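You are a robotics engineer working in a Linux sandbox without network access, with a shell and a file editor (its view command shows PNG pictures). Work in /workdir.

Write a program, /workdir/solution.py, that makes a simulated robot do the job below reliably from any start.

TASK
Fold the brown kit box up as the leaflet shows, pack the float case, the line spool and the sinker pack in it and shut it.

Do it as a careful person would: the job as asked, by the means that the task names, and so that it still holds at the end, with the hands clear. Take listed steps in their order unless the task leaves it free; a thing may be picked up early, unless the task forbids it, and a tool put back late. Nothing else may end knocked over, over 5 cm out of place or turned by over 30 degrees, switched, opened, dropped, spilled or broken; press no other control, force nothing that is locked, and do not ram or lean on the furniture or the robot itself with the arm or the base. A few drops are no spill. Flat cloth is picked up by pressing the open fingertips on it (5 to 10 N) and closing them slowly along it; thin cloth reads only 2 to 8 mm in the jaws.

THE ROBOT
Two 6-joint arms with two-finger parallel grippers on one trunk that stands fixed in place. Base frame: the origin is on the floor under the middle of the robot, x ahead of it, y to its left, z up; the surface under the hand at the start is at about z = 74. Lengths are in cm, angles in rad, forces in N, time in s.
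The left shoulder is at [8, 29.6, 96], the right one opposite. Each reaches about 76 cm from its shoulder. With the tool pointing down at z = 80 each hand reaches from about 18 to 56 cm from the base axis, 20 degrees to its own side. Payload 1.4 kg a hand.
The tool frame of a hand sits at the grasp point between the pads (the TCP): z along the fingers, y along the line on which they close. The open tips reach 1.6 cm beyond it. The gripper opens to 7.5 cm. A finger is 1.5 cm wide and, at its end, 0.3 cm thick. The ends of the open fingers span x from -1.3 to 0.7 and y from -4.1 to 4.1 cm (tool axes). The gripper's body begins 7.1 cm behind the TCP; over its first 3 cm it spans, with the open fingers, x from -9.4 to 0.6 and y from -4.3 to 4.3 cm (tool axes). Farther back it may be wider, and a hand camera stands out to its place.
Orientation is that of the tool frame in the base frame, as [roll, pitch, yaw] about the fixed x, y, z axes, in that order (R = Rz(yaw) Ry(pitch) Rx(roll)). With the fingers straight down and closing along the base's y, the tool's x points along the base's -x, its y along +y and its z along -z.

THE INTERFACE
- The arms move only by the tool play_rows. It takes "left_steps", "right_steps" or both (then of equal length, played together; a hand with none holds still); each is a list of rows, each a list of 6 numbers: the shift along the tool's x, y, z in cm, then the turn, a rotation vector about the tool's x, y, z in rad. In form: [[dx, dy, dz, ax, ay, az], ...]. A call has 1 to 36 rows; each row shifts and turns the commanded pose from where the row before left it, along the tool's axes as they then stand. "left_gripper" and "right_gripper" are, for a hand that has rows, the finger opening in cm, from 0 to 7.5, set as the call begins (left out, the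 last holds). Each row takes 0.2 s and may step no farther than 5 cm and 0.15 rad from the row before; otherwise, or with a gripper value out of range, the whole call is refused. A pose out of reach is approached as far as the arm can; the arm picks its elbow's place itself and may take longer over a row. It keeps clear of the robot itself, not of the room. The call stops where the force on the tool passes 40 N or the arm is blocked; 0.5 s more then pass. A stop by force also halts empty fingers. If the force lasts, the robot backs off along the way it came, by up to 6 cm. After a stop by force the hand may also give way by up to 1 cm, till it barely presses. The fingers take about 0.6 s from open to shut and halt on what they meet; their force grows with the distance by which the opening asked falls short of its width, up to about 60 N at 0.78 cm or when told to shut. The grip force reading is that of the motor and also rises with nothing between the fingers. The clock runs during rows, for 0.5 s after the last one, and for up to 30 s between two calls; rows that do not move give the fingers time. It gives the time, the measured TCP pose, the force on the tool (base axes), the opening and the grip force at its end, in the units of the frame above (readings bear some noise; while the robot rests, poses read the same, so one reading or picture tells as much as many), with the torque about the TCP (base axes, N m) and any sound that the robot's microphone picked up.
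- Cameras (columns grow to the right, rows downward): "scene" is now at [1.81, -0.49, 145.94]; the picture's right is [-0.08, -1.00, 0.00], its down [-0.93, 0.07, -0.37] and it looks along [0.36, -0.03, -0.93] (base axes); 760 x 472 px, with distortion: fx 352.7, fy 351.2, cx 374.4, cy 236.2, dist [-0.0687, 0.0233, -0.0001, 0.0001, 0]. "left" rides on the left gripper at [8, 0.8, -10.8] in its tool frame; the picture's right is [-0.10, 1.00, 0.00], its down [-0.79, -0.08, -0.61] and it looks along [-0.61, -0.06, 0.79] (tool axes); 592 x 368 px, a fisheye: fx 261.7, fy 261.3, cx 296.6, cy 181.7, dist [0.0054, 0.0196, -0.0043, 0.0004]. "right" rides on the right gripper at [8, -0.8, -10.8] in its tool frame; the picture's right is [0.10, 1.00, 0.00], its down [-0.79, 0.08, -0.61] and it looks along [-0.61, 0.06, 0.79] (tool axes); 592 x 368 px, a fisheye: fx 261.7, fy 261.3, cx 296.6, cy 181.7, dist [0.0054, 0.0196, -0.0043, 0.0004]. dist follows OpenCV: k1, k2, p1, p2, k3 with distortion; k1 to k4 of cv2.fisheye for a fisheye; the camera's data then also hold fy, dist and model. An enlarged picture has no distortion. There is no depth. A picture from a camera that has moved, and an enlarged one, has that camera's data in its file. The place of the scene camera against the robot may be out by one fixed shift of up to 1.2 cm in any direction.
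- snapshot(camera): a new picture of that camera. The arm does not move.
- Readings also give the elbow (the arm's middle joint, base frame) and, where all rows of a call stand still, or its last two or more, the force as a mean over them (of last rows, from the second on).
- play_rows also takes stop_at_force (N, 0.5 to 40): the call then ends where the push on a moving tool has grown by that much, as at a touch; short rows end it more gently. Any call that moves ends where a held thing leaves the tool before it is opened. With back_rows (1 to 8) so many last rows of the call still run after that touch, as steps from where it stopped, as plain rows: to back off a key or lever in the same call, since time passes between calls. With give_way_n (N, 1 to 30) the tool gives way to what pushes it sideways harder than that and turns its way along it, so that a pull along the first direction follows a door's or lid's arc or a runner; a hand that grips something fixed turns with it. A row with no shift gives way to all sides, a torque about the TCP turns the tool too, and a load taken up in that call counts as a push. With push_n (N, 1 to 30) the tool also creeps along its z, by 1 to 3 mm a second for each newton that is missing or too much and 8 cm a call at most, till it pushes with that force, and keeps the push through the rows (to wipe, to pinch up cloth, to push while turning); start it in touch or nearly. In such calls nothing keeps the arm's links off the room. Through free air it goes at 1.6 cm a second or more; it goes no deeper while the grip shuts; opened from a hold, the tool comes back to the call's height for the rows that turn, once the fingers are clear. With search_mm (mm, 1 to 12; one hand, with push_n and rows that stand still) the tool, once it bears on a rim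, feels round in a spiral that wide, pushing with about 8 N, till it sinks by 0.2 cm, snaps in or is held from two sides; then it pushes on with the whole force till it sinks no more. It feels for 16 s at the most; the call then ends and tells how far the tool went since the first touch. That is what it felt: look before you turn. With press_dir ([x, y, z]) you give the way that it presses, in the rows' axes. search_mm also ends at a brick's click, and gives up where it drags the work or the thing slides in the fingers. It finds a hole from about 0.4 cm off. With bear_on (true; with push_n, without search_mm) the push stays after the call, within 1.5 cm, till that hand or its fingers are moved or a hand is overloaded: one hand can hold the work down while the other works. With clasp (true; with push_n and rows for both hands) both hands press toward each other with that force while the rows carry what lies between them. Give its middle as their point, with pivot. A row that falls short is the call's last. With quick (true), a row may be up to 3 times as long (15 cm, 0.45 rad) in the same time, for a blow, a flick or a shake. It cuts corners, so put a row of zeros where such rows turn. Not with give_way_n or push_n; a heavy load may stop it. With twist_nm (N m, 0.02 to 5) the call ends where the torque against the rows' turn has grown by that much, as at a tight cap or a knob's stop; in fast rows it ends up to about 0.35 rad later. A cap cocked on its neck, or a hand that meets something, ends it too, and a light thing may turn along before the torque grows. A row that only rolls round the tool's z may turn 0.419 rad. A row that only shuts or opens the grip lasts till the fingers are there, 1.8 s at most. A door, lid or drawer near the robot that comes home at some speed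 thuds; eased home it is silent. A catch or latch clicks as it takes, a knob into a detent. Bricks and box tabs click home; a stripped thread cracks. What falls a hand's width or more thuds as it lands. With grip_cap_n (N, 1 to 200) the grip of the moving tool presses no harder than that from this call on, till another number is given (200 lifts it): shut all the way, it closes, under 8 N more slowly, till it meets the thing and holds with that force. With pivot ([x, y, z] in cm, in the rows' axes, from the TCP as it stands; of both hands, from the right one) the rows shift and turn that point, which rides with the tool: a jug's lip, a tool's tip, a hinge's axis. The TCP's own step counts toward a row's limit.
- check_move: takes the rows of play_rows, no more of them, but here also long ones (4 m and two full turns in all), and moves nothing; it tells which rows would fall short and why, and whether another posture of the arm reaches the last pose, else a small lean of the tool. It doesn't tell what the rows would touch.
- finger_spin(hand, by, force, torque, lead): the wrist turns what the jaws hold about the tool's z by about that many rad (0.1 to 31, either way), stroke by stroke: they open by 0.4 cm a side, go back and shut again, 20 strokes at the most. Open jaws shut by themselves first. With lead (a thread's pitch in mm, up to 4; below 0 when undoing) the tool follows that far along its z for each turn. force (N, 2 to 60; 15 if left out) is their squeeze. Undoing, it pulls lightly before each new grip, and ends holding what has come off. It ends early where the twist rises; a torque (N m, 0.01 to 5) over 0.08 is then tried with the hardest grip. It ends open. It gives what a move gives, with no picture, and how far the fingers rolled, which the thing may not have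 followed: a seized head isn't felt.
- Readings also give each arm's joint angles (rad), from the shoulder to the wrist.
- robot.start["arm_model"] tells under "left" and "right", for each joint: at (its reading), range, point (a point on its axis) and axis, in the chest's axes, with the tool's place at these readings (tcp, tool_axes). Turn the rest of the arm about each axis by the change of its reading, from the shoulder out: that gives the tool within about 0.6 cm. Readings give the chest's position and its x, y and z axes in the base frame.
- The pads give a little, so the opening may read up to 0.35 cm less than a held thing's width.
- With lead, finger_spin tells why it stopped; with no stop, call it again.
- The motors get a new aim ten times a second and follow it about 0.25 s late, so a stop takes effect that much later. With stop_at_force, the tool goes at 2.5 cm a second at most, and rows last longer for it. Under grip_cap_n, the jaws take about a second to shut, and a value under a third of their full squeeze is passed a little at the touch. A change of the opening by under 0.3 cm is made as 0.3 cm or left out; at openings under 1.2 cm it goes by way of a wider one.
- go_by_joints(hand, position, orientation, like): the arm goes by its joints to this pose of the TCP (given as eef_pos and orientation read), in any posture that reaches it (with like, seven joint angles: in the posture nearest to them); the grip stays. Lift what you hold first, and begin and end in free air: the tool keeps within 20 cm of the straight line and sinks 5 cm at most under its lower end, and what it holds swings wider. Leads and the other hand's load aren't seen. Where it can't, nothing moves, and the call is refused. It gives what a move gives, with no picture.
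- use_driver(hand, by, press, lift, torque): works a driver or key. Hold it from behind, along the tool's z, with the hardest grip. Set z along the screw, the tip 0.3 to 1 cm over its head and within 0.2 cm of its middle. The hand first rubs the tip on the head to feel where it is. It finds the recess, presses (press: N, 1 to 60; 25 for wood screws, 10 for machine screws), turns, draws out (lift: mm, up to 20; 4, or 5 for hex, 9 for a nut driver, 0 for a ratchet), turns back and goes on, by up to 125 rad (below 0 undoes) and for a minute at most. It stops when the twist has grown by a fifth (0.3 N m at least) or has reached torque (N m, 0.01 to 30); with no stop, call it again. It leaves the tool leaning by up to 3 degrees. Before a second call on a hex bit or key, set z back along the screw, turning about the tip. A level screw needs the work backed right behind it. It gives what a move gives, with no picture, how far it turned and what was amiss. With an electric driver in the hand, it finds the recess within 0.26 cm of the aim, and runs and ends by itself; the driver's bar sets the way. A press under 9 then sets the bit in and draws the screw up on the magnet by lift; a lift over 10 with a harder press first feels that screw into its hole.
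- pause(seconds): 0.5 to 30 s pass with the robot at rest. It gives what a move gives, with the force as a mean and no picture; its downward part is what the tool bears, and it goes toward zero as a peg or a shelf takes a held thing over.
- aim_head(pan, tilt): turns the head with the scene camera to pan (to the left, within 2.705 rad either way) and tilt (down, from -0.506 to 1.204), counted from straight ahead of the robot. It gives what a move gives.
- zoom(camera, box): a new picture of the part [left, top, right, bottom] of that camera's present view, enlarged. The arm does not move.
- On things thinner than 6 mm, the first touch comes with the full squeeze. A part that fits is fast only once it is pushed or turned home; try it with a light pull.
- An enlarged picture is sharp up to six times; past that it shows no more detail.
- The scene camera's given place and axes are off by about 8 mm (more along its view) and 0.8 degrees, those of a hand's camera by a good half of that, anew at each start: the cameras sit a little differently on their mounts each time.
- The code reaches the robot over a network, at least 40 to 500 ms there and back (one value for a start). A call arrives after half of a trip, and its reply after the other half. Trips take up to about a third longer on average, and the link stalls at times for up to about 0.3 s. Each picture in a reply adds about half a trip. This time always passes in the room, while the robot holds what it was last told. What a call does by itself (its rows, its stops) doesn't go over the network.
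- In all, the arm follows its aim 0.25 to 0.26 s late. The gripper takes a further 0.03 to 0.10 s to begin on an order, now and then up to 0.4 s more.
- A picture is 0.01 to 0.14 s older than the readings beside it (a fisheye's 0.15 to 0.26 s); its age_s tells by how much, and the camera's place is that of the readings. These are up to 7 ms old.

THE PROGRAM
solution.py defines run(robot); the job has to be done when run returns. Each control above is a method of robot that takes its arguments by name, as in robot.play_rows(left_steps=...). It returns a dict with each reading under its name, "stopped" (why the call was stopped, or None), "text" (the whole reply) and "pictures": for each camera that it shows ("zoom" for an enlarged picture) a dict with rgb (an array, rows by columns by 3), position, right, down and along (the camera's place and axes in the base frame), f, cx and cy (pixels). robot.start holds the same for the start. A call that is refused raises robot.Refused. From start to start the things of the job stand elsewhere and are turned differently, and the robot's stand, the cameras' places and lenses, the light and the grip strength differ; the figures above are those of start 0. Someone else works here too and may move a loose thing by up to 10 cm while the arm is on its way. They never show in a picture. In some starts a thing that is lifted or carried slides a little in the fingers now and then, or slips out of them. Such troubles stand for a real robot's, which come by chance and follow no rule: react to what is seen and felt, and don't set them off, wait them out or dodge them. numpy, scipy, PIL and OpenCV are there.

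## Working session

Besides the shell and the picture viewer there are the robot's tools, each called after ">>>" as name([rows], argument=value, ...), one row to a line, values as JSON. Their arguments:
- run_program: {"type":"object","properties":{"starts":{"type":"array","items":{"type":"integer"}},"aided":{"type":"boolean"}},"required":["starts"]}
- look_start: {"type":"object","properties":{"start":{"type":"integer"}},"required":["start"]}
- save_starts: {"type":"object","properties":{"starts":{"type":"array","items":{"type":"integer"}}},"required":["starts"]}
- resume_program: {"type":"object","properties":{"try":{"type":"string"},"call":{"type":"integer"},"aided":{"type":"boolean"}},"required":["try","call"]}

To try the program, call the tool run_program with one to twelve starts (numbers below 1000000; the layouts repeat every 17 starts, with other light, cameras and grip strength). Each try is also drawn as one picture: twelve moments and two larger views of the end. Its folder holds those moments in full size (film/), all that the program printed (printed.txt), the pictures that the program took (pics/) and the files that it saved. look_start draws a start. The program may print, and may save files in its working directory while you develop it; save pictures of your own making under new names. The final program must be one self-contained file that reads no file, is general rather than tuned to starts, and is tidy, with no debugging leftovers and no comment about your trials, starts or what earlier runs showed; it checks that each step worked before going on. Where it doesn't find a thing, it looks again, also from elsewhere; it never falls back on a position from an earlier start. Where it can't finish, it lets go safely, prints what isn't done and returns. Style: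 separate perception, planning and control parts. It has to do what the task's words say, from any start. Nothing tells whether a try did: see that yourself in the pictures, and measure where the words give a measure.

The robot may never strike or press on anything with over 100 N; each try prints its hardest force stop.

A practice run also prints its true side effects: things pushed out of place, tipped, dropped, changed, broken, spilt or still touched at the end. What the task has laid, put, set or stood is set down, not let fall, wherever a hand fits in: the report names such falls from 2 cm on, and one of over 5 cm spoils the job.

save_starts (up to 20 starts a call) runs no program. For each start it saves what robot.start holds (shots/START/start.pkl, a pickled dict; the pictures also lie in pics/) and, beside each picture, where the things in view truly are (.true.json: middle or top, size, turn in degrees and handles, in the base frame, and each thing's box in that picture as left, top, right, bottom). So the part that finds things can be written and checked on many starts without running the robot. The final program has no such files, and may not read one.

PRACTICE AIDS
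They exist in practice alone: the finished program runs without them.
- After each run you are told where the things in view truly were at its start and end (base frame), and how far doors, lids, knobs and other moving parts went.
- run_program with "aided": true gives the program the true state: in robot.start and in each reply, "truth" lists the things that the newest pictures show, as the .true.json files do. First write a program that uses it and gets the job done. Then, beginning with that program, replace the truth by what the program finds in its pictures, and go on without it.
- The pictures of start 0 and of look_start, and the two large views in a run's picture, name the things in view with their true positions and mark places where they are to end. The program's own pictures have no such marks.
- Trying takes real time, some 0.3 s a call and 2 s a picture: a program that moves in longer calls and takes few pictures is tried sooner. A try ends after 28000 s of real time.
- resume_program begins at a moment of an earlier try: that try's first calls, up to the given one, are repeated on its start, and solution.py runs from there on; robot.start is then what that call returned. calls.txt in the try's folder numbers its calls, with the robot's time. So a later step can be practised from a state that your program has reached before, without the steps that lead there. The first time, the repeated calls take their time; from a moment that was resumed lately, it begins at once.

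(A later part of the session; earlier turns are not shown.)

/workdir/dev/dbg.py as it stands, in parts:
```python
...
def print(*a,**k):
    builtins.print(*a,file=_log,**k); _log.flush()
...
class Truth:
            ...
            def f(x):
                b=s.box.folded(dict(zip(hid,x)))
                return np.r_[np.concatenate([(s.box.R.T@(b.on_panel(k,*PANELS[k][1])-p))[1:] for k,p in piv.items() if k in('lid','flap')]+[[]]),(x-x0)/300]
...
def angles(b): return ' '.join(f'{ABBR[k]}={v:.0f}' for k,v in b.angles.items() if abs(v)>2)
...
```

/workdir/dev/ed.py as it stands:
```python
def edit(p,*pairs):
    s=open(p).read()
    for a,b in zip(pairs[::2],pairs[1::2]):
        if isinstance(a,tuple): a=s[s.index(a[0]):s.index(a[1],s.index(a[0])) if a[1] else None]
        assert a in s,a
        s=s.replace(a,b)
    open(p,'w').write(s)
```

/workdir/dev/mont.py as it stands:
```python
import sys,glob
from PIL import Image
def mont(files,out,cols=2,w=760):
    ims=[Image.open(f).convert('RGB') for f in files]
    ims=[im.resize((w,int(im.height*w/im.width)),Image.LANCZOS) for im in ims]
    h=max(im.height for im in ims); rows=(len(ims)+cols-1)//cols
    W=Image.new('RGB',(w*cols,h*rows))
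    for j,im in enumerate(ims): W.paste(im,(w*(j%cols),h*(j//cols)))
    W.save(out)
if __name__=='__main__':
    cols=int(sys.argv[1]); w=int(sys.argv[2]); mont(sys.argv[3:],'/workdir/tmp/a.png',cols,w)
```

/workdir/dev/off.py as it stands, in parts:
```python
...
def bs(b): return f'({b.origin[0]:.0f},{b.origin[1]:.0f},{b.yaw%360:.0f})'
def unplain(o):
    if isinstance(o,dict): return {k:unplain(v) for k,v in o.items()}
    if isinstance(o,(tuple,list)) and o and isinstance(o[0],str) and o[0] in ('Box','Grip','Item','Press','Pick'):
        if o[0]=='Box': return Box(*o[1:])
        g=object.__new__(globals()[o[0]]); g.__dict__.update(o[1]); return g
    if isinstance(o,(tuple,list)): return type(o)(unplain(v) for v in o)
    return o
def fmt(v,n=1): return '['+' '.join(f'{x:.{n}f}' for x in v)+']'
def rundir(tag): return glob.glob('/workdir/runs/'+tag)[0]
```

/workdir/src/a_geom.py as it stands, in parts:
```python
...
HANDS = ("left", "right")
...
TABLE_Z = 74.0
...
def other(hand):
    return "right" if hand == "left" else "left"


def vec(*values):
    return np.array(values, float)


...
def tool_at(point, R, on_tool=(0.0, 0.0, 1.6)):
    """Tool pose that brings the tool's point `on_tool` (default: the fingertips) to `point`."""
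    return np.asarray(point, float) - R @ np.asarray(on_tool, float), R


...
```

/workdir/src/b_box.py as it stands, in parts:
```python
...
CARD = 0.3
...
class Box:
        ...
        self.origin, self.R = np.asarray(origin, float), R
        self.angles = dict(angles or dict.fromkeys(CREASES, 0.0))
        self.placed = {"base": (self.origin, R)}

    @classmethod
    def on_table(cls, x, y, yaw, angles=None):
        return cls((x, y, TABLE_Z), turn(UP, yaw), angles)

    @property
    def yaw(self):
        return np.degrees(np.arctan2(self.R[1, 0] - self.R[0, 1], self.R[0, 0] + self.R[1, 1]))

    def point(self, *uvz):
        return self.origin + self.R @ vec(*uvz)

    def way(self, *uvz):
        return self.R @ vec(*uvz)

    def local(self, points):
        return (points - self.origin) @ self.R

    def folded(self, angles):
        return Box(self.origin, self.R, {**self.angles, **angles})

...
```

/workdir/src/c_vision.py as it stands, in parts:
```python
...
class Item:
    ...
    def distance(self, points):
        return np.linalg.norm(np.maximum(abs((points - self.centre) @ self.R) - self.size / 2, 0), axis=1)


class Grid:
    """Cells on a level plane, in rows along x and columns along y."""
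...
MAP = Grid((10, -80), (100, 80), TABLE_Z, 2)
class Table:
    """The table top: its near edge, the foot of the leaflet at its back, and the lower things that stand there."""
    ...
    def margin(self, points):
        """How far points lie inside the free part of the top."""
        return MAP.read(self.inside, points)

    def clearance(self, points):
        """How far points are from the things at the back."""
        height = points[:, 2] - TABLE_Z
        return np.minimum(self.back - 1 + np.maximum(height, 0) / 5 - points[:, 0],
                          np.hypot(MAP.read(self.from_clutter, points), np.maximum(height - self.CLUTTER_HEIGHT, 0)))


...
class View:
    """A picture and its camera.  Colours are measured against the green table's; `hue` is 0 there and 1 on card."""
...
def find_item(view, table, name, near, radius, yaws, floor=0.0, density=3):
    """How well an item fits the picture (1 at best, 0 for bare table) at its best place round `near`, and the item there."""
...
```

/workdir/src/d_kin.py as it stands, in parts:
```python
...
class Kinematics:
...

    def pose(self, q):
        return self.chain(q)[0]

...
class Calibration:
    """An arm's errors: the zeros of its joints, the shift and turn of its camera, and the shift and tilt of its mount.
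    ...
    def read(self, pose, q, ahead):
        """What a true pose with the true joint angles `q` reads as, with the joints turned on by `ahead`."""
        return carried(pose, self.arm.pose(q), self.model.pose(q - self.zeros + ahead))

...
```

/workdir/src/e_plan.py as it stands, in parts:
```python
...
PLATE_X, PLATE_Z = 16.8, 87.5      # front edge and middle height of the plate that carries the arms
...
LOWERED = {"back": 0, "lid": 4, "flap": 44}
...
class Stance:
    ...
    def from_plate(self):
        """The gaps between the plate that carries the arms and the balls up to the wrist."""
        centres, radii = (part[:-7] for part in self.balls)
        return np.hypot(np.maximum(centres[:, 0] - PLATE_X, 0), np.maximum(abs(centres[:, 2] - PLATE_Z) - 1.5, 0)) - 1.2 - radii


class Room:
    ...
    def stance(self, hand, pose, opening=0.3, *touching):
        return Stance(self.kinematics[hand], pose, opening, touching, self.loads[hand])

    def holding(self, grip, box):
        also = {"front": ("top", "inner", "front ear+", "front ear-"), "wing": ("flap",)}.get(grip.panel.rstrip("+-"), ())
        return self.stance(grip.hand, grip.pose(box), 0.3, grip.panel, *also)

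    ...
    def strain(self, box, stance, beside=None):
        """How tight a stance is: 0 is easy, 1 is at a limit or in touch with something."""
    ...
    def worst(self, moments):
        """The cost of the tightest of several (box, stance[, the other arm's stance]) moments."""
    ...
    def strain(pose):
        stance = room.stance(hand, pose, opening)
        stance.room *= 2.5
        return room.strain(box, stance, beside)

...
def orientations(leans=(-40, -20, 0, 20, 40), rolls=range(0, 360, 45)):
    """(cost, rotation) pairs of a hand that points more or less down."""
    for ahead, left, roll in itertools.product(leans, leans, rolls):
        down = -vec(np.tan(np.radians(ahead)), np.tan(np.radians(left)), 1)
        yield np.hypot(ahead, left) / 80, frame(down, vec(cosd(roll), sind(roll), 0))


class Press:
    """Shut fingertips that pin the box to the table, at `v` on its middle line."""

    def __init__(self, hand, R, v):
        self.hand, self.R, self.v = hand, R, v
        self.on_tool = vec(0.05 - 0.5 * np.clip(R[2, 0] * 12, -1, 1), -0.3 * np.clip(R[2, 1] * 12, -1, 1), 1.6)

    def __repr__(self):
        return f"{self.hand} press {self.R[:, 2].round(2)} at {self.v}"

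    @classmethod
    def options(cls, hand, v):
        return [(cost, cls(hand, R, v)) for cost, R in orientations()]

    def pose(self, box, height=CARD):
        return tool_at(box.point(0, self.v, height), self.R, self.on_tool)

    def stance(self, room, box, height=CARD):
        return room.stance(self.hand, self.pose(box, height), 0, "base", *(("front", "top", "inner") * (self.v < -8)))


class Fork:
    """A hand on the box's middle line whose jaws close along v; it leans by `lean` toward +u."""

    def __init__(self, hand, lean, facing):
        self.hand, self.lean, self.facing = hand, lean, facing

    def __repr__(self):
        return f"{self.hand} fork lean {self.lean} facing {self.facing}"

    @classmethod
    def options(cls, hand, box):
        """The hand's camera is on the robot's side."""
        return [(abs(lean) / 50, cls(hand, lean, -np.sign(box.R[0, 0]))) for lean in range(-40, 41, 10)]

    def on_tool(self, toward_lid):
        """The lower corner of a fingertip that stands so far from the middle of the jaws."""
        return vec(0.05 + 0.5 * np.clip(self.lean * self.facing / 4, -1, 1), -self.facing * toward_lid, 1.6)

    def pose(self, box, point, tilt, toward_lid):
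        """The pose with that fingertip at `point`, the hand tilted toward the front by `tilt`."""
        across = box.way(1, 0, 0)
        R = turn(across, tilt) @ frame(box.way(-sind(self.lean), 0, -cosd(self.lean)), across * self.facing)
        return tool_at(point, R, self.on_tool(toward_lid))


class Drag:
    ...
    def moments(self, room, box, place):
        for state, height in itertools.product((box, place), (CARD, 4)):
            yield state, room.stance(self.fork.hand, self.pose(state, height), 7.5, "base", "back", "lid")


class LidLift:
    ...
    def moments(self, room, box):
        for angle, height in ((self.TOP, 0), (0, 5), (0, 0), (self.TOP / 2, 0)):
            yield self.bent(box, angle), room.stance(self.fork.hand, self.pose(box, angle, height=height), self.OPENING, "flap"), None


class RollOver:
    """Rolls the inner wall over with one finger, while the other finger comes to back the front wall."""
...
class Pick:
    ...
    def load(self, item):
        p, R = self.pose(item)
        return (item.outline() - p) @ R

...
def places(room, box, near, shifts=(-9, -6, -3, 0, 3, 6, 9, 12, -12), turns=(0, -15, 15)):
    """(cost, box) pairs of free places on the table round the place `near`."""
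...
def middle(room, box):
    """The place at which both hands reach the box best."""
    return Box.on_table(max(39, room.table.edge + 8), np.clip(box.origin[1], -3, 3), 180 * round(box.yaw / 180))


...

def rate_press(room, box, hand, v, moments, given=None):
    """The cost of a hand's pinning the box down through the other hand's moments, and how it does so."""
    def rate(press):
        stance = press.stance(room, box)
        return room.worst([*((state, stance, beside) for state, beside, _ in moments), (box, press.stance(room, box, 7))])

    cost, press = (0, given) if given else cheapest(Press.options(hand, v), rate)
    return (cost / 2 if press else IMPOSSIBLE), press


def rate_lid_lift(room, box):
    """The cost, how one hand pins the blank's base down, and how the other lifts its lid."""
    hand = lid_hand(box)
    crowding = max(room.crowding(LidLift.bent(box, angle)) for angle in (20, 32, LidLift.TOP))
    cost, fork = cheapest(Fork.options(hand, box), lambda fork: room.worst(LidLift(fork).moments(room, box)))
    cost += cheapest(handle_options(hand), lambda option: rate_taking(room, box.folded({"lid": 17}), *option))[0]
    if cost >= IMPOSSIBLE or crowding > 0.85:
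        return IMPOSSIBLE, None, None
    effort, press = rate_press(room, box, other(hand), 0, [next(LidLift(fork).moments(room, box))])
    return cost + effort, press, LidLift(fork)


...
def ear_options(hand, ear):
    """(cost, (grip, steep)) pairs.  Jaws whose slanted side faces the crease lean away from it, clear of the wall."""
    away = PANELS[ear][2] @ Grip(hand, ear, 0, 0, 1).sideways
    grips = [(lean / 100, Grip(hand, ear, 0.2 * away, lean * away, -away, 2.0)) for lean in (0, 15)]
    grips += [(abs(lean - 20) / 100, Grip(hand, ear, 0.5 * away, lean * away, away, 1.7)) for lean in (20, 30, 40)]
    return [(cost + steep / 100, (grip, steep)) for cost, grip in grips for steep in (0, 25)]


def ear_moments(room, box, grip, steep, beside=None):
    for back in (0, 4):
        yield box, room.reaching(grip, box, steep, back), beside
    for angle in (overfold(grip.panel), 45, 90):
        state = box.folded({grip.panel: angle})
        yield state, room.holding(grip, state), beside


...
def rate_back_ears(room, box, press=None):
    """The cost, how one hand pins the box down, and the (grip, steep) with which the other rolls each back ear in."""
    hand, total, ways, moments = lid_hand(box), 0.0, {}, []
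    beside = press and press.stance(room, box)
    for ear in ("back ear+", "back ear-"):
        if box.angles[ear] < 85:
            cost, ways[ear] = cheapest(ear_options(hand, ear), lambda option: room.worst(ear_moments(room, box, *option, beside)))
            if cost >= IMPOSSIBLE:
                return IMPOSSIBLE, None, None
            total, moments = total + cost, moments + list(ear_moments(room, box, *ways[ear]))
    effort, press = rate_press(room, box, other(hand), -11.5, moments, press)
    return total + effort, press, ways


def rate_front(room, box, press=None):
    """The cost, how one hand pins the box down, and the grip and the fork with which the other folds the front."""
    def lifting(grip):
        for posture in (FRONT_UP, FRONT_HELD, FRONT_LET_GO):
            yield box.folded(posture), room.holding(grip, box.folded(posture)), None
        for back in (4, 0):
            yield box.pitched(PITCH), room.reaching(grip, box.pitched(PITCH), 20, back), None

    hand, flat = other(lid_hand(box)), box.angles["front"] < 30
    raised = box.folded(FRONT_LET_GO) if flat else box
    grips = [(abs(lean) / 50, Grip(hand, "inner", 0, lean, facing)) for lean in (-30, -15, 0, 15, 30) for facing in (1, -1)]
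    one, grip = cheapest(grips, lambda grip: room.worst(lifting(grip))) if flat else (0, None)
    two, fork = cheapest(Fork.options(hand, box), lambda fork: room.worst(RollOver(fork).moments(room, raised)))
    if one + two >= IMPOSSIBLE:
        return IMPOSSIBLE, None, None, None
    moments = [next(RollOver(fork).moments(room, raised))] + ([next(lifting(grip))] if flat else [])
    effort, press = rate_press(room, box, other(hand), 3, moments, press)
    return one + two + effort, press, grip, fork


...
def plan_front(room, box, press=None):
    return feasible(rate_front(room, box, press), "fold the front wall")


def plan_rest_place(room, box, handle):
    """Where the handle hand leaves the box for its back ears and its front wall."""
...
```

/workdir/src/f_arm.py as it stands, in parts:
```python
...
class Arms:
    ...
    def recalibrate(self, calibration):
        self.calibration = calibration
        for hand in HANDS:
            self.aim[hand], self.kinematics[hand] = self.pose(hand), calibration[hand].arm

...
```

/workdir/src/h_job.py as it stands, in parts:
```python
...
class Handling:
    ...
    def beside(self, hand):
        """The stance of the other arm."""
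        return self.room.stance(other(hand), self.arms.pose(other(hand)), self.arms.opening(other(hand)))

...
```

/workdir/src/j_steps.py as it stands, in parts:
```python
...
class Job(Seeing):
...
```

```bash
cd /workdir; for n in 8 15; do echo "--- $n"; grep -v '^  #\|^  item\|^ look.*\]\s*|' runs/054_start$n/log.txt | sed 's/| prior.*//; s/^\(== [0-9]* [a-z +0-9-]* #[0-9]*\).*/\1/' | cut -c1-170 | tail -16; done; grep -A18 '^== 10' runs/054_start0/log.txt | cut -c1-200 | tail -n +2; grep -h "would meet" runs/054_start0/log.txt | head -1
```

```text
--- 8
 look #196 mis0 err [0.3 -0.0 -0.0][-0 0 -0] B-4 L+6 fe--4 be-+5 
trouble: the tabs have not clicked
 look #268 mis0 err [0.1 -0.2 -0.0][0 0 -0] T-15 I-75 B-4 L+4 s+-4 fe+-4 fe--4 be-+5 
 look #273 mis0 err [0.2 -0.1 -0.0][0 -0 -0] T-13 I-74 s+-4 fe+-4 fe--4 be-+5 
 look #278 mis0 err [0.2 -0.1 -0.0][0 0 -0] T-12 I-72 s+-4 fe+-4 fe--4 be-+5 
trouble: the tabs have not clicked
 look #350 mis0 err [0.0 -0.1 -0.0][0 0 -0] T-16 I-76 s+-4 fe+-4 fe--4 
 look #355 mis0 err [0.2 -0.1 -0.0][0 -0 -0] T-15 I-75 fe+-4 fe--4 
!! 357 stopped in row 2 (right hand): the force on the tool passed its limit at 40 N (the readings are from after the [-0 0 0] [2 1 -1]
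trouble: stopped in row 2 (right hand): the force on the tool passed its limit at 40 N (the readings are from after the stop); the commanded pose is now the measured one
 look #365 mis0 err [0.1 -0.1 -0.0][0 0 -0] T-17 I-75 fe+-4 fe--4 
 look #370 mis0 err [0.2 -0.1 -0.0][0 -0 -0] T-16 I-74 fe+-4 fe--4 
 look #375 mis0 err [0.1 -0.1 -0.0][0 0 -1] T-14 I-73 fe+-4 fe--4 
trouble: the tabs have not clicked
not done: lock the inner wall; fold the back wall; fold wing+; fold wing-; fold the flap; put the box ready for packing; pack the float case; pack the line spool; pack th
END 444 651s cpu 21 F=90 T=74 I=104 L=14 fl=20 s+=89 w+=1 fe+=90 be+=91 s-=89 fe-=90 be-=87 B[36.1 0.2]181
--- 15
== 7 fold back ear+ #139
== 8 fold back ear- #154
 look #159 mis2 err [0.1 0.0 -0.0][-0 0 0] fl+4 
== 9 fold the front wall #165
 look #192 mis0 err [0.2 0.0 -0.0][0 -0 0] fe+-4 be++7 
== 10 lock the inner wall #192
 look #195 mis0 err [0.2 0.0 -0.0][0 -0 0] fl+4 fe+-4 be++7 
!! 200 stopped in row 2 (right hand): the held thing left the tool; the commanded pose is now the measured one [-1 0 2] [2 -1 1]
!! 203 stopped in row 3 (right hand): the held thing left the tool; the commanded pose is now the measured one [-0 -1 0] [-1 -0 2]
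trouble: the tabs have not clicked
 look #271 mis18 err [0.7 26.9 -8.9][29 -10 74] F-102 T-49 I-84 B+101 fl+5 w++51 fe+-5 be++17 s--8 fe--5 
trouble: no way to fold the front wall
trouble: the box does not look as it should
trouble: the box does not look as it should
not done: lock the inner wall; fold the back wall; fold wing+; fold wing-; fold the flap; put the box ready for packing; pack the float case; pack the line spool; pack th
END 278 489s cpu 25 F=89 T=44 I=110 B=-2 L=17 fl=20 s+=88 fe+=90 be+=74 s-=88 w-=1 fe-=90 be-=91 B[24.7 -36.8]350/29
  #221 435s l13[-0.6 -18.6 3.5] F[-0 -0 -0] w4.8/0 
 look #223 mis0 err [-0.0 -0.0 -0.0][0 -0 -0] fl+5 fe--4 be-+6 | prior [-0.1 -0.1 0.0][0 0 -0] fl+4 f
  #224 442s l27[0.0 -7.4 3.9] F[-0 -0 -10] w4.8/2 F=86 T=81 I=16 s+=87 fe+=92 fe-=90
  #225 444s l3[-0.1 -6.8 4.4] F[2 2 -2] w4.2/0 F=87 I=12 fe+=93
  #226 446s l3[-0.1 -6.7 3.5] F[0 0 -4] w3.6/2 F=88 T=96 I=18 s+=90 fe+=91
  #227 447s l3[-0.1 -6.7 3.0] F[-2 1 -5] w3.4/2 T=98 I=28
  #228 448s l3[-0.2 -6.8 2.4] F[-1 2 -6] w3.0/3 I=46 fe+=90
  #229 450s l3[-0.4 -7.6 2.5] F[-0 -1 1] w2.0/4 I=62
  #230 451s l1[-0.3 -7.6 2.5] F[-2 4 0] w1.6/56 F=90 T=84 I=80 s+=89
  #231 452s l3[-0.4 -7.4 2.4] F[-1 0 -4] w2.2/2 T=86 I=70 B[33.3 3.1]180
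  #232 454s l1[-0.4 -7.6 2.4] F[-1 3 -8] w1.5/58 T=78 I=89
  #233 456s l3[-0.7 -7.4 1.9] F[0 -0 -3] w2.2/1 T=82 I=78
  #234 457s l1[-0.7 -7.7 1.9] F[-1 5 -8] w1.4/52 F=90 T=72 I=100
  #235 458s l3[-0.7 -7.5 1.9] F[-1 -1 -1] w2.2/1 T=73 I=90
  #236 460s l1[-0.7 -7.9 1.8] F[-1 1 -5] w0.8/60 T=71 I=109
  #237 461s l1[-0.7 -7.9 1.8] F[-1 0 -4] w0.9/13 
  #238 462s l2[-0.6 -7.9 1.7] F[1 0 -9] w0.9/12 
  #239 464s l2[-0.5 -7.9 1.6] F[1 -2 -14] w0.9/14 T=73 I=107
!! 239 left hand out of reach, approached as far as the arm can: row 2 (row 2: the arm would meet the robot's body; s [1 -2 14] [-2 -1 26]
```

```bash
cd /workdir; ls runs/054_start0/pics | grep -E '^(366|357|352|353)'; python3 dev/mont.py 2 600 runs/054_start0/pics/366_left.png $(ls runs/054_start0/pics/35[0-3]_left.png | head -1)
```

```text
352_right.json
352_right.pngTraceback (most recent call last):
  File "/workdir/dev/mont.py", line 11, in <module>
    cols=int(sys.argv[1]); w=int(sys.argv[2]); mont(sys.argv[3:],'/workdir/tmp/a.png',cols,w)
                                               ~~~~^^^^^^^^^^^^^^^^^^^^^^^^^^^^^^^^^^^^^^^^^^
  File "/workdir/dev/mont.py", line 4, in mont
    ims=[Image.open(f).convert('RGB') for f in files]
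         ~~~~~~~~~~^^^
    fp = builtins.open(filename, "rb")
FileNotFoundError: [Errno 2] No such file or directory: 'runs/054_start0/pics/366_left.png'
```

View /workdir/tmp/a.png

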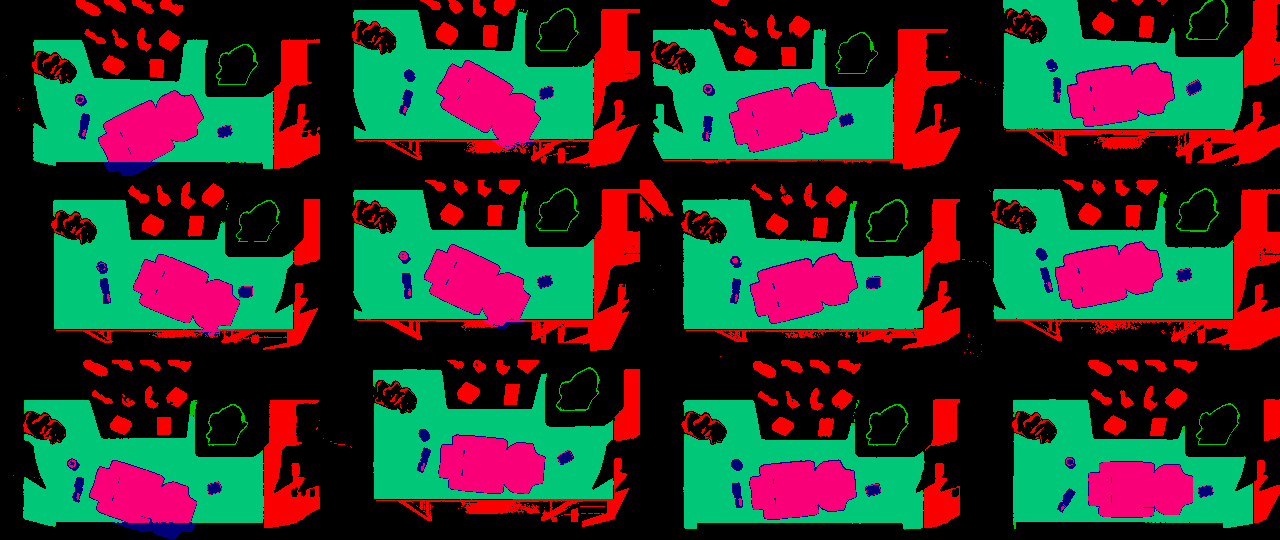

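```bash
cd /workdir; ls runs/054_start0/pics/*.png | wc -l;  ls runs/054_start0/pics/*.png | xargs -n1 basename | tr '\n' ' ' | cut -c1-1500 | sed 's/.png//g' | tail -c 500; echo; grep -A42 '^== 10' runs/054_start8/log.txt | cut -c1-130 | sed -n '4,32p' | sed 's/^  #//; s/ [0-9]*s / /'; echo;  grep -A42 '^== 10' runs/054_start15/log.txt | cut -c1-130 | sed -n '4,28p'| sed 's/^  #//; s/ [0-9]*s / /'
```

```text
207
ht 143_zoom 144_left 145_right 157_zoom 158_left 159_right 164_zoom 165_left 166_right 179_zoom 180_left 181_right 196_zoom 197_left 198_right 201_zoom 202_left 203_right 208_zoom 209_right 220_zoom 221_right 234_zoom 235_left 237_right 245_zoom 246_left 247_right 256_zoom 257_left 259_zoom 260_left 285_zoom 286_left 287_right 288_scene 290_zoom 291_left 292_right 296_zoom 297_left 315_zoom 316_left 317_right 327_zoom 328_left 329_right 333_zoom 334_left 335_right 345_zoom 346_left 347_right 35

197 l27[0.3 -7.4 3.7] F[1 -0 -6] w4.8/2 F=90 T=71 I=31 s+=87 fe+=96
198 l3[0.3 -6.7 4.2] F[1 1 -4] w4.3/0 I=28 fe+=95
199 l3[0.3 -6.8 3.8] F[-1 3 -7] w3.7/2 T=74 I=39 fe+=94
200 l3[0.2 -6.8 2.7] F[-0 1 -6] w3.3/2 T=78 I=59 s+=88 fe+=92
201 l3[0.2 -6.9 1.9] F[1 1 -1] w2.9/3 T=80 I=72 B[36.0 -0.0]181
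202 l3[-0.1 -7.6 2.2] F[-0 -1 2] w2.0/2 T=81 I=80 fe+=91
203 l1[-0.1 -8.0 2.3] F[-1 -0 -0] w0.8/57 T=69 I=111 fe+=90 fe-=90
204 l1[-0.1 -8.0 2.3] F[-1 -0 0] w0.9/14 
205 l2[0.1 -8.1 2.2] F[1 -0 -13] w0.9/12 
206 l2[0.2 -8.1 1.9] F[1 -1 -13] w0.9/13 
207 l2[0.4 -8.2 1.0] F[3 -1 -13] w0.9/12 T=71 I=109
208 l3[0.1 -8.0 1.0] F[-2 1 -1] w0.9/12 
209 l3[-0.3 -7.8 1.9] F[-0 -1 -0] w2.2/1 F=89 T=65 I=101
210 l1[-0.3 -8.0 1.9] F[0 0 -1] w0.8/58 F=90 T=71 I=110
211 l1[-0.3 -8.0 1.9] F[1 0 0] w0.9/12 
212 l2[-0.1 -8.0 1.7] F[0 -0 -12] w0.9/13 
213 l2[0.0 -8.2 1.4] F[0 -0 -14] w0.9/13 
214 l2[0.2 -8.2 0.5] F[1 -1 -14] w0.9/13 T=72 I=108
215 l3[-0.2 -8.1 0.6] F[-2 1 1] w0.9/12 
216 l3[-0.2 -8.0 1.4] F[0 -1 -0] w2.2/0 I=107
217 l1[-0.3 -8.0 1.5] F[0 0 -0] w0.8/57 I=108
218 l1[-0.3 -8.1 1.5] F[-1 2 -0] w0.9/12 
219 l2[-0.1 -8.0 1.4] F[0 -0 -12] w0.9/12  B[36.0 0.0]181
220 l2[0.2 -8.1 1.0] F[-0 1 -12] w0.9/14 
221 l2[0.3 -8.1 0.2] F[1 -1 -16] w0.9/13 T=73
222 l3[-0.0 -7.9 0.4] F[-1 1 -0] w0.9/12 
223 l3[-0.2 -8.0 1.5] F[0 -0 0] w2.2/0 I=106
224 l1[-0.2 -8.0 1.5] F[1 1 -0] w0.8/57 I=108
225 l1[-0.1 -8.0 1.5] F[-1 1 0] w0.9/12 

196 r27[0.5 -7.6 3.9] F[-1 -1 -6] w4.8/2 F=87 T=37 I=70 fe+=90 s-=82 fe-=89 B[39.6 -3.3]360
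197 r3[0.4 -6.8 4.4] F[-1 1 -1] w4.2/1 F=89 T=36 I=65 fe-=92
198 r3[0.4 -6.6 4.1] F[-0 1 -3] w3.9/0 T=35 I=76 fe-=93
199 r3[0.4 -6.6 3.5] F[0 2 -9] w3.2/3 F=90 T=32 I=94 be+=84 s-=83 fe-=92
200 r3[0.4 -6.8 3.6] F[-2 1 -1] w2.9/4 F=90 T=34 I=101 L=14 s+=88 fe-=90
!! 200 stopped in row 2 (right hand): the held thing left the tool; the commanded pose is now the measured one [-1 0 2] [2 -1 1]
201 l4[-1.2 3.7 -0.5] F[2 3 -23] w0.0/44 s+=92 be+=77 s-=84 B[39.6 -3.2]360
202 r2[0.4 -6.6 2.7] F[1 4 -11] w2.9/4 F=90 T=36 I=108 fe-=91
203 r3[0.6 -7.3 2.8] F[1 0 -2] w2.2/3 F=90 T=39 I=115 s+=89 be+=75 s-=86 fe-=90 B[39.7 -3.2]360
!! 203 stopped in row 3 (right hand): the held thing left the tool; the commanded pose is now the measured one [-0 -1 0] [-1 -0 2]
204 l4[-1.5 3.5 -0.5] F[1 3 -23] w0.0/44 T=38 s+=92 be+=70
205 r1[0.7 -7.4 2.9] F[2 -2 -1] w2.2/2 
206 r1[0.7 -7.9 2.8] F[2 -2 -2] w0.8/50 F=91 T=53 I=124 s-=87
207 r1[0.7 -7.9 2.8] F[1 0 -2] w0.9/13 T=55 I=122
208 r2[0.6 -7.9 2.6] F[1 -0 -10] w0.9/12 T=56
209 r2[0.5 -7.9 2.5] F[-0 -1 -13] w0.9/12 T=57 I=121
210 r2[0.3 -8.0 2.1] F[-0 -2 -18] w0.9/14 T=59
211 r3[0.7 -7.9 2.4] F[-0 -2 -2] w0.9/12 I=120
212 r3[0.9 -7.4 2.4] F[-0 0 -2] w2.2/1 F=89 T=49 I=109
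213 r1[0.9 -7.9 2.3] F[0 -1 -2] w0.8/57 F=91 T=56 I=124 B[39.7 -3.1]360
214 r1[0.9 -7.9 2.3] F[2 -0 -1] w0.9/13 T=57 I=121
215 r2[0.8 -7.9 2.1] F[-1 0 -9] w0.9/13 T=58
216 r2[0.7 -7.8 2.0] F[1 1 -14] w0.9/12 T=60 I=120
217 r2[0.5 -7.9 1.6] F[-1 -1 -16] w0.9/13 
218 r3[0.9 -7.8 1.9] F[0 0 -3] w0.9/12 
```

```bash
cd /workdir; cat >> dev/off.py <<'E'
import zlib
def load_state(tag,n=None,step=None):
    A={k:unplain(pickle.loads(zlib.decompress(v))) for k,v in pickle.load(open(rundir(tag)+'/states.pkl','rb')).items()}
    S=A[n] if n is not None else [s for s in A.values() if s['step']==step][0]
    class R: start=S['start']
    J=Job(R); a=J.arms; a.reply=S['reply']; a.recalibrate({h:Calibration(a.models[h],S['cal'][h]) for h in HANDS})
    a.aim,a.sent,J.box=S['aim'],S['sent'],S['box']; J.grips.update(S['grips']); J.press,J.packed=S['press'],S['packed']
    J.room.table=Table(np.unpackbits(S['top'])[:MAP.shape[0]*MAP.shape[1]].reshape(MAP.shape)>0); J.room.items=S['items']; J.S=S
    return J
def why(room,box,st,beside=None):
    centres,radii=st.balls; near=centres[:-7]; r=radii[:-7]; f=box.distance(near[:18],st.touching)-r[:18]
    o={'room':st.room,'plate':st.from_plate().min(),'table':(near[18:,2]-TABLE_Z-r[18:]).min(),'boxF':f.min(),'boxH':(box.distance(near[18:])-r[18:]).min(),
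       'leaf':(room.table.clearance(near)-r).min(),'items':min([(i.distance(near)-r).min() for i in room.items.values()]+[99])}
    if beside is not None:
        c,q=beside.balls; o['arm']=(np.linalg.norm(centres[:,None]-c,axis=2)-radii[:,None]-q).min()
    return ' '.join(f'{k}={v:.2f}' for k,v in o.items() if v<(0.25 if k=='room' else 5 if k=='arm' else 2))
E
cat > dev/t34.py <<'E'
exec(open('/workdir/dev/off.py').read())
for n in (0,8,15):
    J=load_state(f'054_start{n}',step=10); p=J.press; print(n,bs(J.box),p,fmt(J.box.R.T@p.R[:,2],2),'x',fmt(J.box.R.T@p.R[:,0],2),why(J.room,J.box,p.stance(J.room,J.box)))
    _,_,fork=plan_front(J.room,J.box,p); print('  ',fork,[why(J.room,*m) for m in RollOver(fork).moments(J.room,J.box,p.stance(J.room,J.box))])
J=load_state('054_start3',step=7); print(bs(J.box),J.room.table.edge,J.room.table.back)
for ear in ('back ear+','back ear-'):
    r=[(max(J.room.strain(*m) for m in ear_moments(J.room,J.box,*o)),o) for c,o in ear_options('right',ear)]; s,o=min(r,key=lambda x:x[0])
    print(ear,round(s,2),o,[why(J.room,*m) for m in ear_moments(J.room,J.box,*o)])
E
python3 dev/t34.py; for n in 0 8 15; do grep -h "w0.0/4" runs/054_start$n/log.txt | grep -E 'F\[[-0-9]+ [-0-9]+ -(1[5-9]|[23][0-9])\]' | cut -c1-70 | head -4; done; ls runs/054_start0/pics | grep -E '^36[4-9].*png'
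```

```text
0 (33,3,180) right press [-0.    0.34 -0.94] at 3 [-0.00 -0.34 -0.94] x [0.73 -0.64 0.23] boxF=0.46
   left fork lean 20 facing 1.0 ['boxF=1.12 arm=2.57', '', '', 'boxF=1.71']
8 (36,0,180) right press [-0.    0.34 -0.94] at 3 [-0.00 -0.34 -0.94] x [0.73 -0.65 0.23] boxF=0.44
   left fork lean 20 facing 1.0 ['boxF=1.10 arm=2.52', '', '', 'boxF=1.69']
15 (40,-3,0) left press [-0.   -0.34 -0.94] at 3 [-0.00 -0.34 -0.94] x [-0.73 -0.64 0.23] boxF=0.46
   right fork lean -20 facing -1.0 ['boxF=1.18 arm=2.57', '', '', 'boxF=1.76']
(39,2,195) 25.5 69.5
back ear+ 0.2 (right back ear+ along -0.2 lean -15.0 facing 1.0, 0) ['', '', 'boxF=0.60', '', '']
back ear- 0.95 (right back ear- along 0.5 lean 20.0 facing 1.0, 0) ['room=0.21', 'room=0.08', 'room=0.01 boxF=0.58', 'boxF=1.52', '']
  #75 141s l4[0.5 -0.3 -0.2] F[-2 0 -21] w0.0/46 
  #173 329s l4[0.2 -12.1 -0.3] F[-2 -2 -21] w0.0/45 B=-1 L=12 B[32.9 3
  #213 414s r4[0.6 3.5 0.1] F[-4 -1 -27] w0.0/47 s-=91 be-=86
  #255 487s r4[0.1 3.3 0.0] F[-1 -0 -24] w0.0/46 
  #48 86s l4[0.5 -0.4 -0.2] F[-0 -1 -22] w0.0/41 
  #146 262s l4[0.5 -12.0 -0.1] F[-0 2 -23] w0.0/43 
  #186 338s r4[0.8 3.4 -0.1] F[-7 1 -26] w0.0/43 F=13 I=10 s-=91 be-=8
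  #275 450s r4[0.4 3.3 -0.1] F[-2 -1 -21] w0.0/44 
  #48 100s r4[0.1 -0.3 -0.3] F[2 0 -21] w0.0/40 
  #145 281s r4[-0.2 -11.5 -0.0] F[0 0 -22] w0.0/44 B=-1 B[39.2 -3.4]36
  #185 366s l4[-0.8 3.6 -0.3] F[2 1 -23] w0.0/44 F=12 I=11 s+=91 be+=8
  #201 400s l4[-1.2 3.7 -0.5] F[2 3 -23] w0.0/44 s+=92 be+=77 s-=84 B[
364_right.png
369_zoom.png
```

```bash
cd /workdir; python3 - <<'P'
exec(open('dev/ed.py').read())
edit('src/e_plan.py',
('class Press:','class Fork:'),'''class Press:
    """Shut fingertips that pin the box to the table, at the spot (u, v)."""

    def __init__(self, hand, R, spot):
        self.hand, self.R, self.spot = hand, R, spot
        self.on_tool = vec(0.05 - 0.5 * np.clip(R[2, 0] * 12, -1, 1), -0.3 * np.clip(R[2, 1] * 12, -1, 1), 1.6)

    def __repr__(self):
        return f"{self.hand} press {self.R[:, 2].round(2)} at {self.spot}"

    @classmethod
    def options(cls, hand, spots):
        return [(cost + abs(spot[0]) / 20, cls(hand, R, spot)) for cost, R in orientations() for spot in spots]

    def pose(self, box, height=CARD):
        return tool_at(box.point(*self.spot, height), self.R, self.on_tool)

    def stance(self, room, box, height=CARD):
        return room.stance(self.hand, self.pose(box, height), 0, "base", *(("front", "top", "inner") * (self.spot[1] < -8)))


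''',
'def rate_press(room, box, hand, v, moments','def rate_press(room, box, hand, spots, moments','Press.options(hand, v)','Press.options(hand, spots)',
'other(hand), 0, [next','other(hand), [(0, 0)], [next','other(hand), -11.5, moments','other(hand), [(0, -11.5)], moments',
'other(hand), 3, moments','other(hand), [(u, v) for u in (-2.5, 0, 2.5) for v in (1.5, 3)], moments',
'''        return np.hypot(np.maximum(centres[:, 0] - PLATE_X, 0),''','''        ahead = centres[:, 0] - PLATE_X - max(0, self.kinematics.drift[0])
        return np.hypot(np.maximum(ahead, 0),''')
edit('src/d_kin.py','''    def pose(self, q):''','''    @property
    def drift(self):
        """How far the arm's foot stands from where the robot takes it to be."""
        return self.mount[0] + self.mount[1] @ self.points[0] - self.points[0]

    def pose(self, q):''')
P
cat > dev/t34.py <<'E'
exec(open('/workdir/dev/off.py').read())
for n in (0,8,15):
    J=load_state(f'054_start{n}',step=10); t=time.time(); p,_,fork=plan_front(J.room,J.box); print(n,bs(J.box),p,'x',fmt(J.box.R.T@p.R[:,0],2),why(J.room,J.box,p.stance(J.room,J.box)),round(time.time()-t,1))
    print('  ',fork,[why(J.room,*m) for m in RollOver(fork).moments(J.room,J.box,p.stance(J.room,J.box))])
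for n in (3,0):
  J=load_state(f'054_start{n}',step=6); room=J.room; box=J.box.folded(LOWERED); h=J.grips['right']; R=[]
  for c,place in places(room,box,middle(room,box),(-6,-3,0,3,6),(0,-15,15,-30,30)):
    a=room.worst([(place,room.holding(h,place))])
    if a<9:
        b=rate_back_ears(room,place.folded({"lid": 13, "flap": 20}))[0]
        if b<9: R.append((c+a+b,bs(place),c,a,b,why(room,place,room.holding(h,place))))
  for r in sorted(R)[:7]: print(r[1],fmt(r[2:5],2),r[5])
  print()
E
python3 dev/t34.py
```

```text
0 (33,3,180) right press [-0.    0.34 -0.94] at (0, 3) x [1.00 0.00 -0.00] boxF=1.14 0.1
   left fork lean 10 facing 1.0 ['boxF=0.55 arm=4.45', '', '', 'boxF=1.34']
8 (36,0,180) right press [-0.    0.34 -0.94] at (0, 3) x [1.00 -0.01 0.00] boxF=1.14 0.1
   left fork lean 20 facing 1.0 ['boxF=1.10 arm=4.52', '', '', 'boxF=1.69']
15 (40,-3,0) left press [-0.   -0.34 -0.94] at (0, 3) x [-1.00 0.00 0.00] boxF=1.18 0.1
   right fork lean -20 facing -1.0 ['boxF=1.18 arm=4.51', '', '', 'boxF=1.76']
(39,-5,180) [0.20 0.00 0.85] boxF=1.34
(42,-5,180) [0.22 0.00 0.85] boxF=1.34
(36,-5,180) [0.22 0.00 0.87] boxF=1.34
(39,1,180) [0.00 0.00 1.09] boxF=1.34
(36,1,195) [0.28 0.00 0.86] boxF=1.34
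(36,-2,195) [0.29 0.00 0.86] room=0.22 boxF=1.34
(36,1,180) [0.10 0.00 1.09] boxF=1.34

(33,3,195) [0.89 0.00 0.95] boxF=1.71
(33,3,180) [0.60 0.20 1.58] plate=1.76 boxF=1.71 items=1.62
```

View /workdir/runs/054_start0/pics/364_right.png

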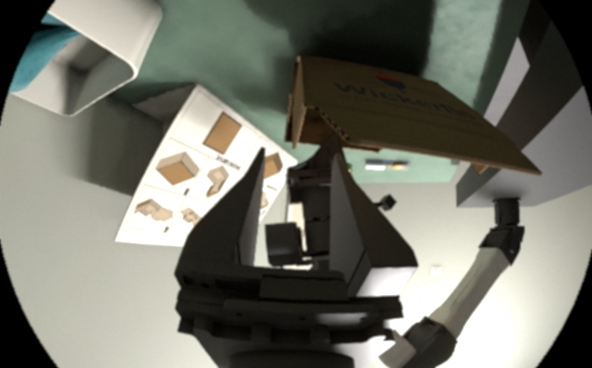

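```bash
cd /workdir; tail -1 runs/054_start0/calls.txt; ls runs/054_start0/pics/*.png | tail -32 | xargs -n1 basename | tr '\n' ' ' | sed 's/.png//g'; echo; grep -A9 '^== 6' runs/054_start3/log.txt | cut -c1-150
cat > dev/t34.py <<'E'
exec(open('/workdir/dev/off.py').read())
for n in (3,):
  J=load_state(f'054_start{n}',step=6); room=J.room; box=J.box.folded(LOWERED); h=J.grips['right']; R=[]
  print(bs(plan_rest_place(room,box,h)))
  for c,place in places(room,box,middle(room,box),(-6,-3,0,3,6),(0,-15,15,-30,30)):
    a=room.worst([(place,room.holding(h,place))])
    if a<9:
        b=rate_back_ears(room,place.folded({"lid": 13, "flap": 20}))[0]
        if b<9: R.append((c+a+b,bs(place),c,a,b,rate_front(room, place.folded({"back ear+": 90, "back ear-": 90}))[0]))
  for r in sorted(R)[:7]: print(r[1],fmt(r[2:],2))
E
python3 dev/t34.py
```

```text
467 865.8 s zoom
464_scene 465_zoom 467_left 469_scene 470_zoom 472_left 474_scene 475_zoom 477_left 479_scene 480_zoom 482_left 484_scene 485_zoom 486_zoom 487_left 488_right 489_scene 490_scene 491_zoom 493_left 495_scene 496_zoom 498_left 500_scene 501_zoom 503_left 505_scene 506_zoom 508_left 510_scene 511_zoom 
== 6 set the box down #133 251s (39.3,1.5,179) F=1 B=-1 L=8 fl=41 s+=81 w+=1 fe+=84 be+=-1 s-=84 fe-=85 be-=-1 B[39.3 1.7]179
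  #134 259s r4[0.3 29.8 2.5] F[-3 1 -0] w0.2/56 B=-3 B[39.1 1.8]195
  #135 260s r2[0.3 30.1 3.2] F[4 -3 0] w0.2/56 B=-2 L=9 fl=33 B[39.1 1.9]195/1
  #136 261s r1[0.4 30.0 2.9] F[0 -1 0] w4.0/0 L=12 fl=21
 look #139 mis9 err [0.1 -0.1 -0.1][-1 -0 0]  | prior [0.2 0.4 -0.1][-1 -0 0] 
== 7 fold back ear+ #139 261s (39.0,2.0,195) F=1 B=-2 L=12 fl=21 s+=81 w+=1 fe+=84 be+=-1 s-=84 fe-=85 be-=-1 B[39.1 1.9]195/1
trouble: no way to fold the back ears
  #140 262s l1[-5.4 -6.8 7.9] F[0 -1 1] w4.0/0 
  #141 263s l3[-3.6 -7.6 11.9] F[0 -1 -0] w4.0/0 
  #142 264s r1[0.4 30.0 2.9] F[0 -0 1] w4.0/0 
(39,1,195)
(39,-5,180) [0.20 0.00 0.85 1.11]
(42,-5,180) [0.22 0.00 0.85 1.12]
(36,-5,180) [0.22 0.00 0.87 1.09]
(39,1,180) [0.00 0.00 1.09 0.95]
(36,1,195) [0.28 0.00 0.86 2.29]
(36,-2,195) [0.29 0.00 0.86 2.66]
(36,1,180) [0.10 0.00 1.09 0.91]
```

```bash
cd /workdir; cat > dev/t34.py <<'E'
exec(open('/workdir/dev/off.py').read())
J=load_state(f'054_start3',step=6); room=J.room; box=J.box.folded(LOWERED); h=J.grips['right']
P=plan_rest_place(room,box,h).folded({"lid": 13, "flap": 20}); c,press,ways=rate_back_ears(room,P); print(fmt(P.origin),c,press,ways,rate_front(room,P.folded({"back ear+": 90, "back ear-": 90}))[0])
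B=load_state(f'054_start3',step=7).box; print(fmt(B.origin),B.yaw,P.yaw)
for b in (P,B): print([why(room,*m) for m in ear_moments(room,b,*ways['back ear-'])],{k:round(float(v),1) for k,v in b.angles.items() if k in('side-','back ear-','back','lid')})
for b in (P,B): print(fmt(room.holding(ways['back ear-'][0],b.folded({'back ear-':156})).joints,2))
E
python3 dev/t34.py
```

```text
[39.0 1.5 74.0] 0.8940871558944868 left press [-0.   -0.64 -0.77] at (0, -11.5) {'back ear+': (right back ear+ along -0.2 lean -15.0 facing 1.0, 0), 'back ear-': (right back ear- along 0.5 lean 20.0 facing 1.0, 0)} 0.7594208546308872
[39.0 2.0 74.0] -165.18153297056554 -165.00000000000003
['', 'room=0.22', 'room=0.15 boxF=0.58', 'boxF=1.52', ''] {'back': 0.0, 'lid': 13.0, 'side-': 85.7, 'back ear-': 1.1}
['room=0.21', 'room=0.08', 'room=0.01 boxF=0.58', 'boxF=1.52', ''] {'back': -0.8, 'lid': 10.9, 'side-': 84.4, 'back ear-': 0.2}
[0.65 1.19 0.70 1.31 1.88 1.54]
[0.66 1.29 0.51 1.43 1.87 1.55]
```

View /workdir/runs/054_start0/pics/467_left.png

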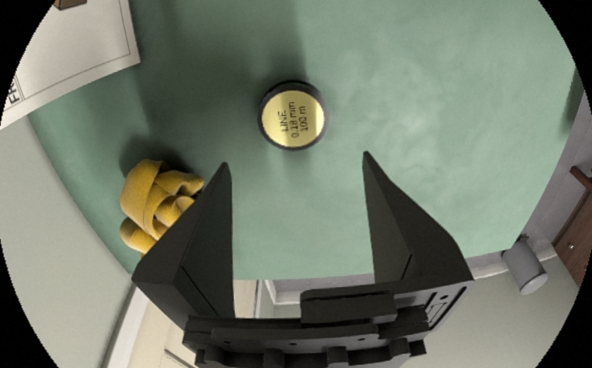

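```bash
cd /workdir; cat >> dev/off.py <<'E'
from PIL import Image
def picture(path):
    p=json.load(open(path[:-4]+'.json')); p=p.get('camera',p) if isinstance(p.get('camera'),dict) else p; p['rgb']=np.array(Image.open(path).convert('RGB')); return p
E
cat > dev/t35.py <<'E'
exec(open('/workdir/dev/off.py').read())
J=load_state('054_start0',step=17); T=J.room.table
for f in ('467_left','465_zoom'):
    v=View(picture(f'runs/054_start0/pics/{f}.png')); s,it=find_item(v,T,'line spool',vec(48.9,38.9),4,[0],density=7); print(f,s,it.centre,v.cast)
    g=Grid(it.centre[:2]-4,it.centre[:2]+4,75.7,7); L,H,B=v.read(g.points,v.light,v.hue,v.blue); r=np.linalg.norm(g.points[...,:2]-it.centre[:2],axis=2)
    for a,b in ((0,1),(1,2),(2,2.3),(2.3,2.7),(2.7,3),(3,4)):
        m=(r>=a)&(r<b); print('  ',a,b,*[fmt(np.percentile(x[m],[15,50,85]),2) for x in ((L-np.median(L[r>3.5]))/.35,H/2,B)])
E
python3 dev/t35.py
```

```text
467_left 0.3444802761077881 [46.06 35.34 74.85] [np.float32(-0.13807774), np.float32(-0.12728763)]
   0 1 [-0.01 0.03 0.15] [-0.02 -0.00 0.02] [-0.00 0.02 0.05]
   1 2 [-0.09 0.03 0.20] [-0.02 -0.01 0.02] [-0.01 0.01 0.05]
   2 2.3 [-0.36 0.01 0.18] [-0.02 -0.01 0.02] [-0.03 -0.00 0.05]
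   2.3 2.7 [-1.10 0.01 0.16] [-0.02 -0.01 0.02] [-0.03 -0.00 0.05]
   2.7 3 [-1.97 0.01 0.17] [-0.03 -0.01 0.02] [-0.09 -0.00 0.04]
   3 4 [-1.69 -0.00 0.22] [-0.03 -0.00 0.03] [-0.14 -0.00 0.05]
465_zoom 0.8518785834312439 [49.06 38.34 74.85] [np.float32(-0.14783168), np.float32(-0.1475048)]
   0 1 [0.53 1.29 1.62] [0.28 0.30 0.33] [-0.70 -0.59 -0.50]
   1 2 [1.53 1.61 1.71] [0.30 0.31 0.50] [-0.64 -0.62 -0.56]
   2 2.3 [1.13 1.60 1.72] [0.27 0.30 0.50] [-0.62 -0.55 -0.42]
   2.3 2.7 [-2.29 -2.07 -0.98] [0.15 0.25 0.29] [-0.31 0.23 0.36]
   2.7 3 [-3.32 -0.37 -0.04] [-0.18 0.01 0.04] [-0.90 0.00 0.05]
   3 4 [-3.13 -0.08 0.10] [-0.05 -0.01 0.02] [-0.39 -0.01 0.02]
```

```bash
cd /workdir; cat > dev/t35.py <<'E'
exec(open('/workdir/dev/off.py').read())
J=load_state('054_start0',step=17); T=J.room.table; out=[]
for f in ('467_left','465_zoom'):
    p=picture(f'runs/054_start0/pics/{f}.png'); v=View(p); g=Grid((38,28),(60,50),75.7,8)
    rgb=np.nan_to_num(v.read(g.points,p['rgb'].astype(np.float32))[0]); L,H,B=map(np.nan_to_num,v.read(g.points,v.light,v.hue,v.blue))
    out.append(np.hstack([rgb]+[np.dstack([np.clip(x,0,255)]*3) for x in (H*64+128,B*64+128,255.*(T.margin(g.points)>=1))]))
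    s,it=find_item(v,T,'line spool',vec(48.9,38.9),8,[0],density=7); print(s,it.centre)
Image.fromarray(np.vstack(out).astype(np.uint8)).save('tmp/a.png')
E
python3 dev/t35.py
```

```text
0.391165554523468 [46.63 33.49 74.85]
0.8520271182060242 [49.06 38.34 74.85]
```

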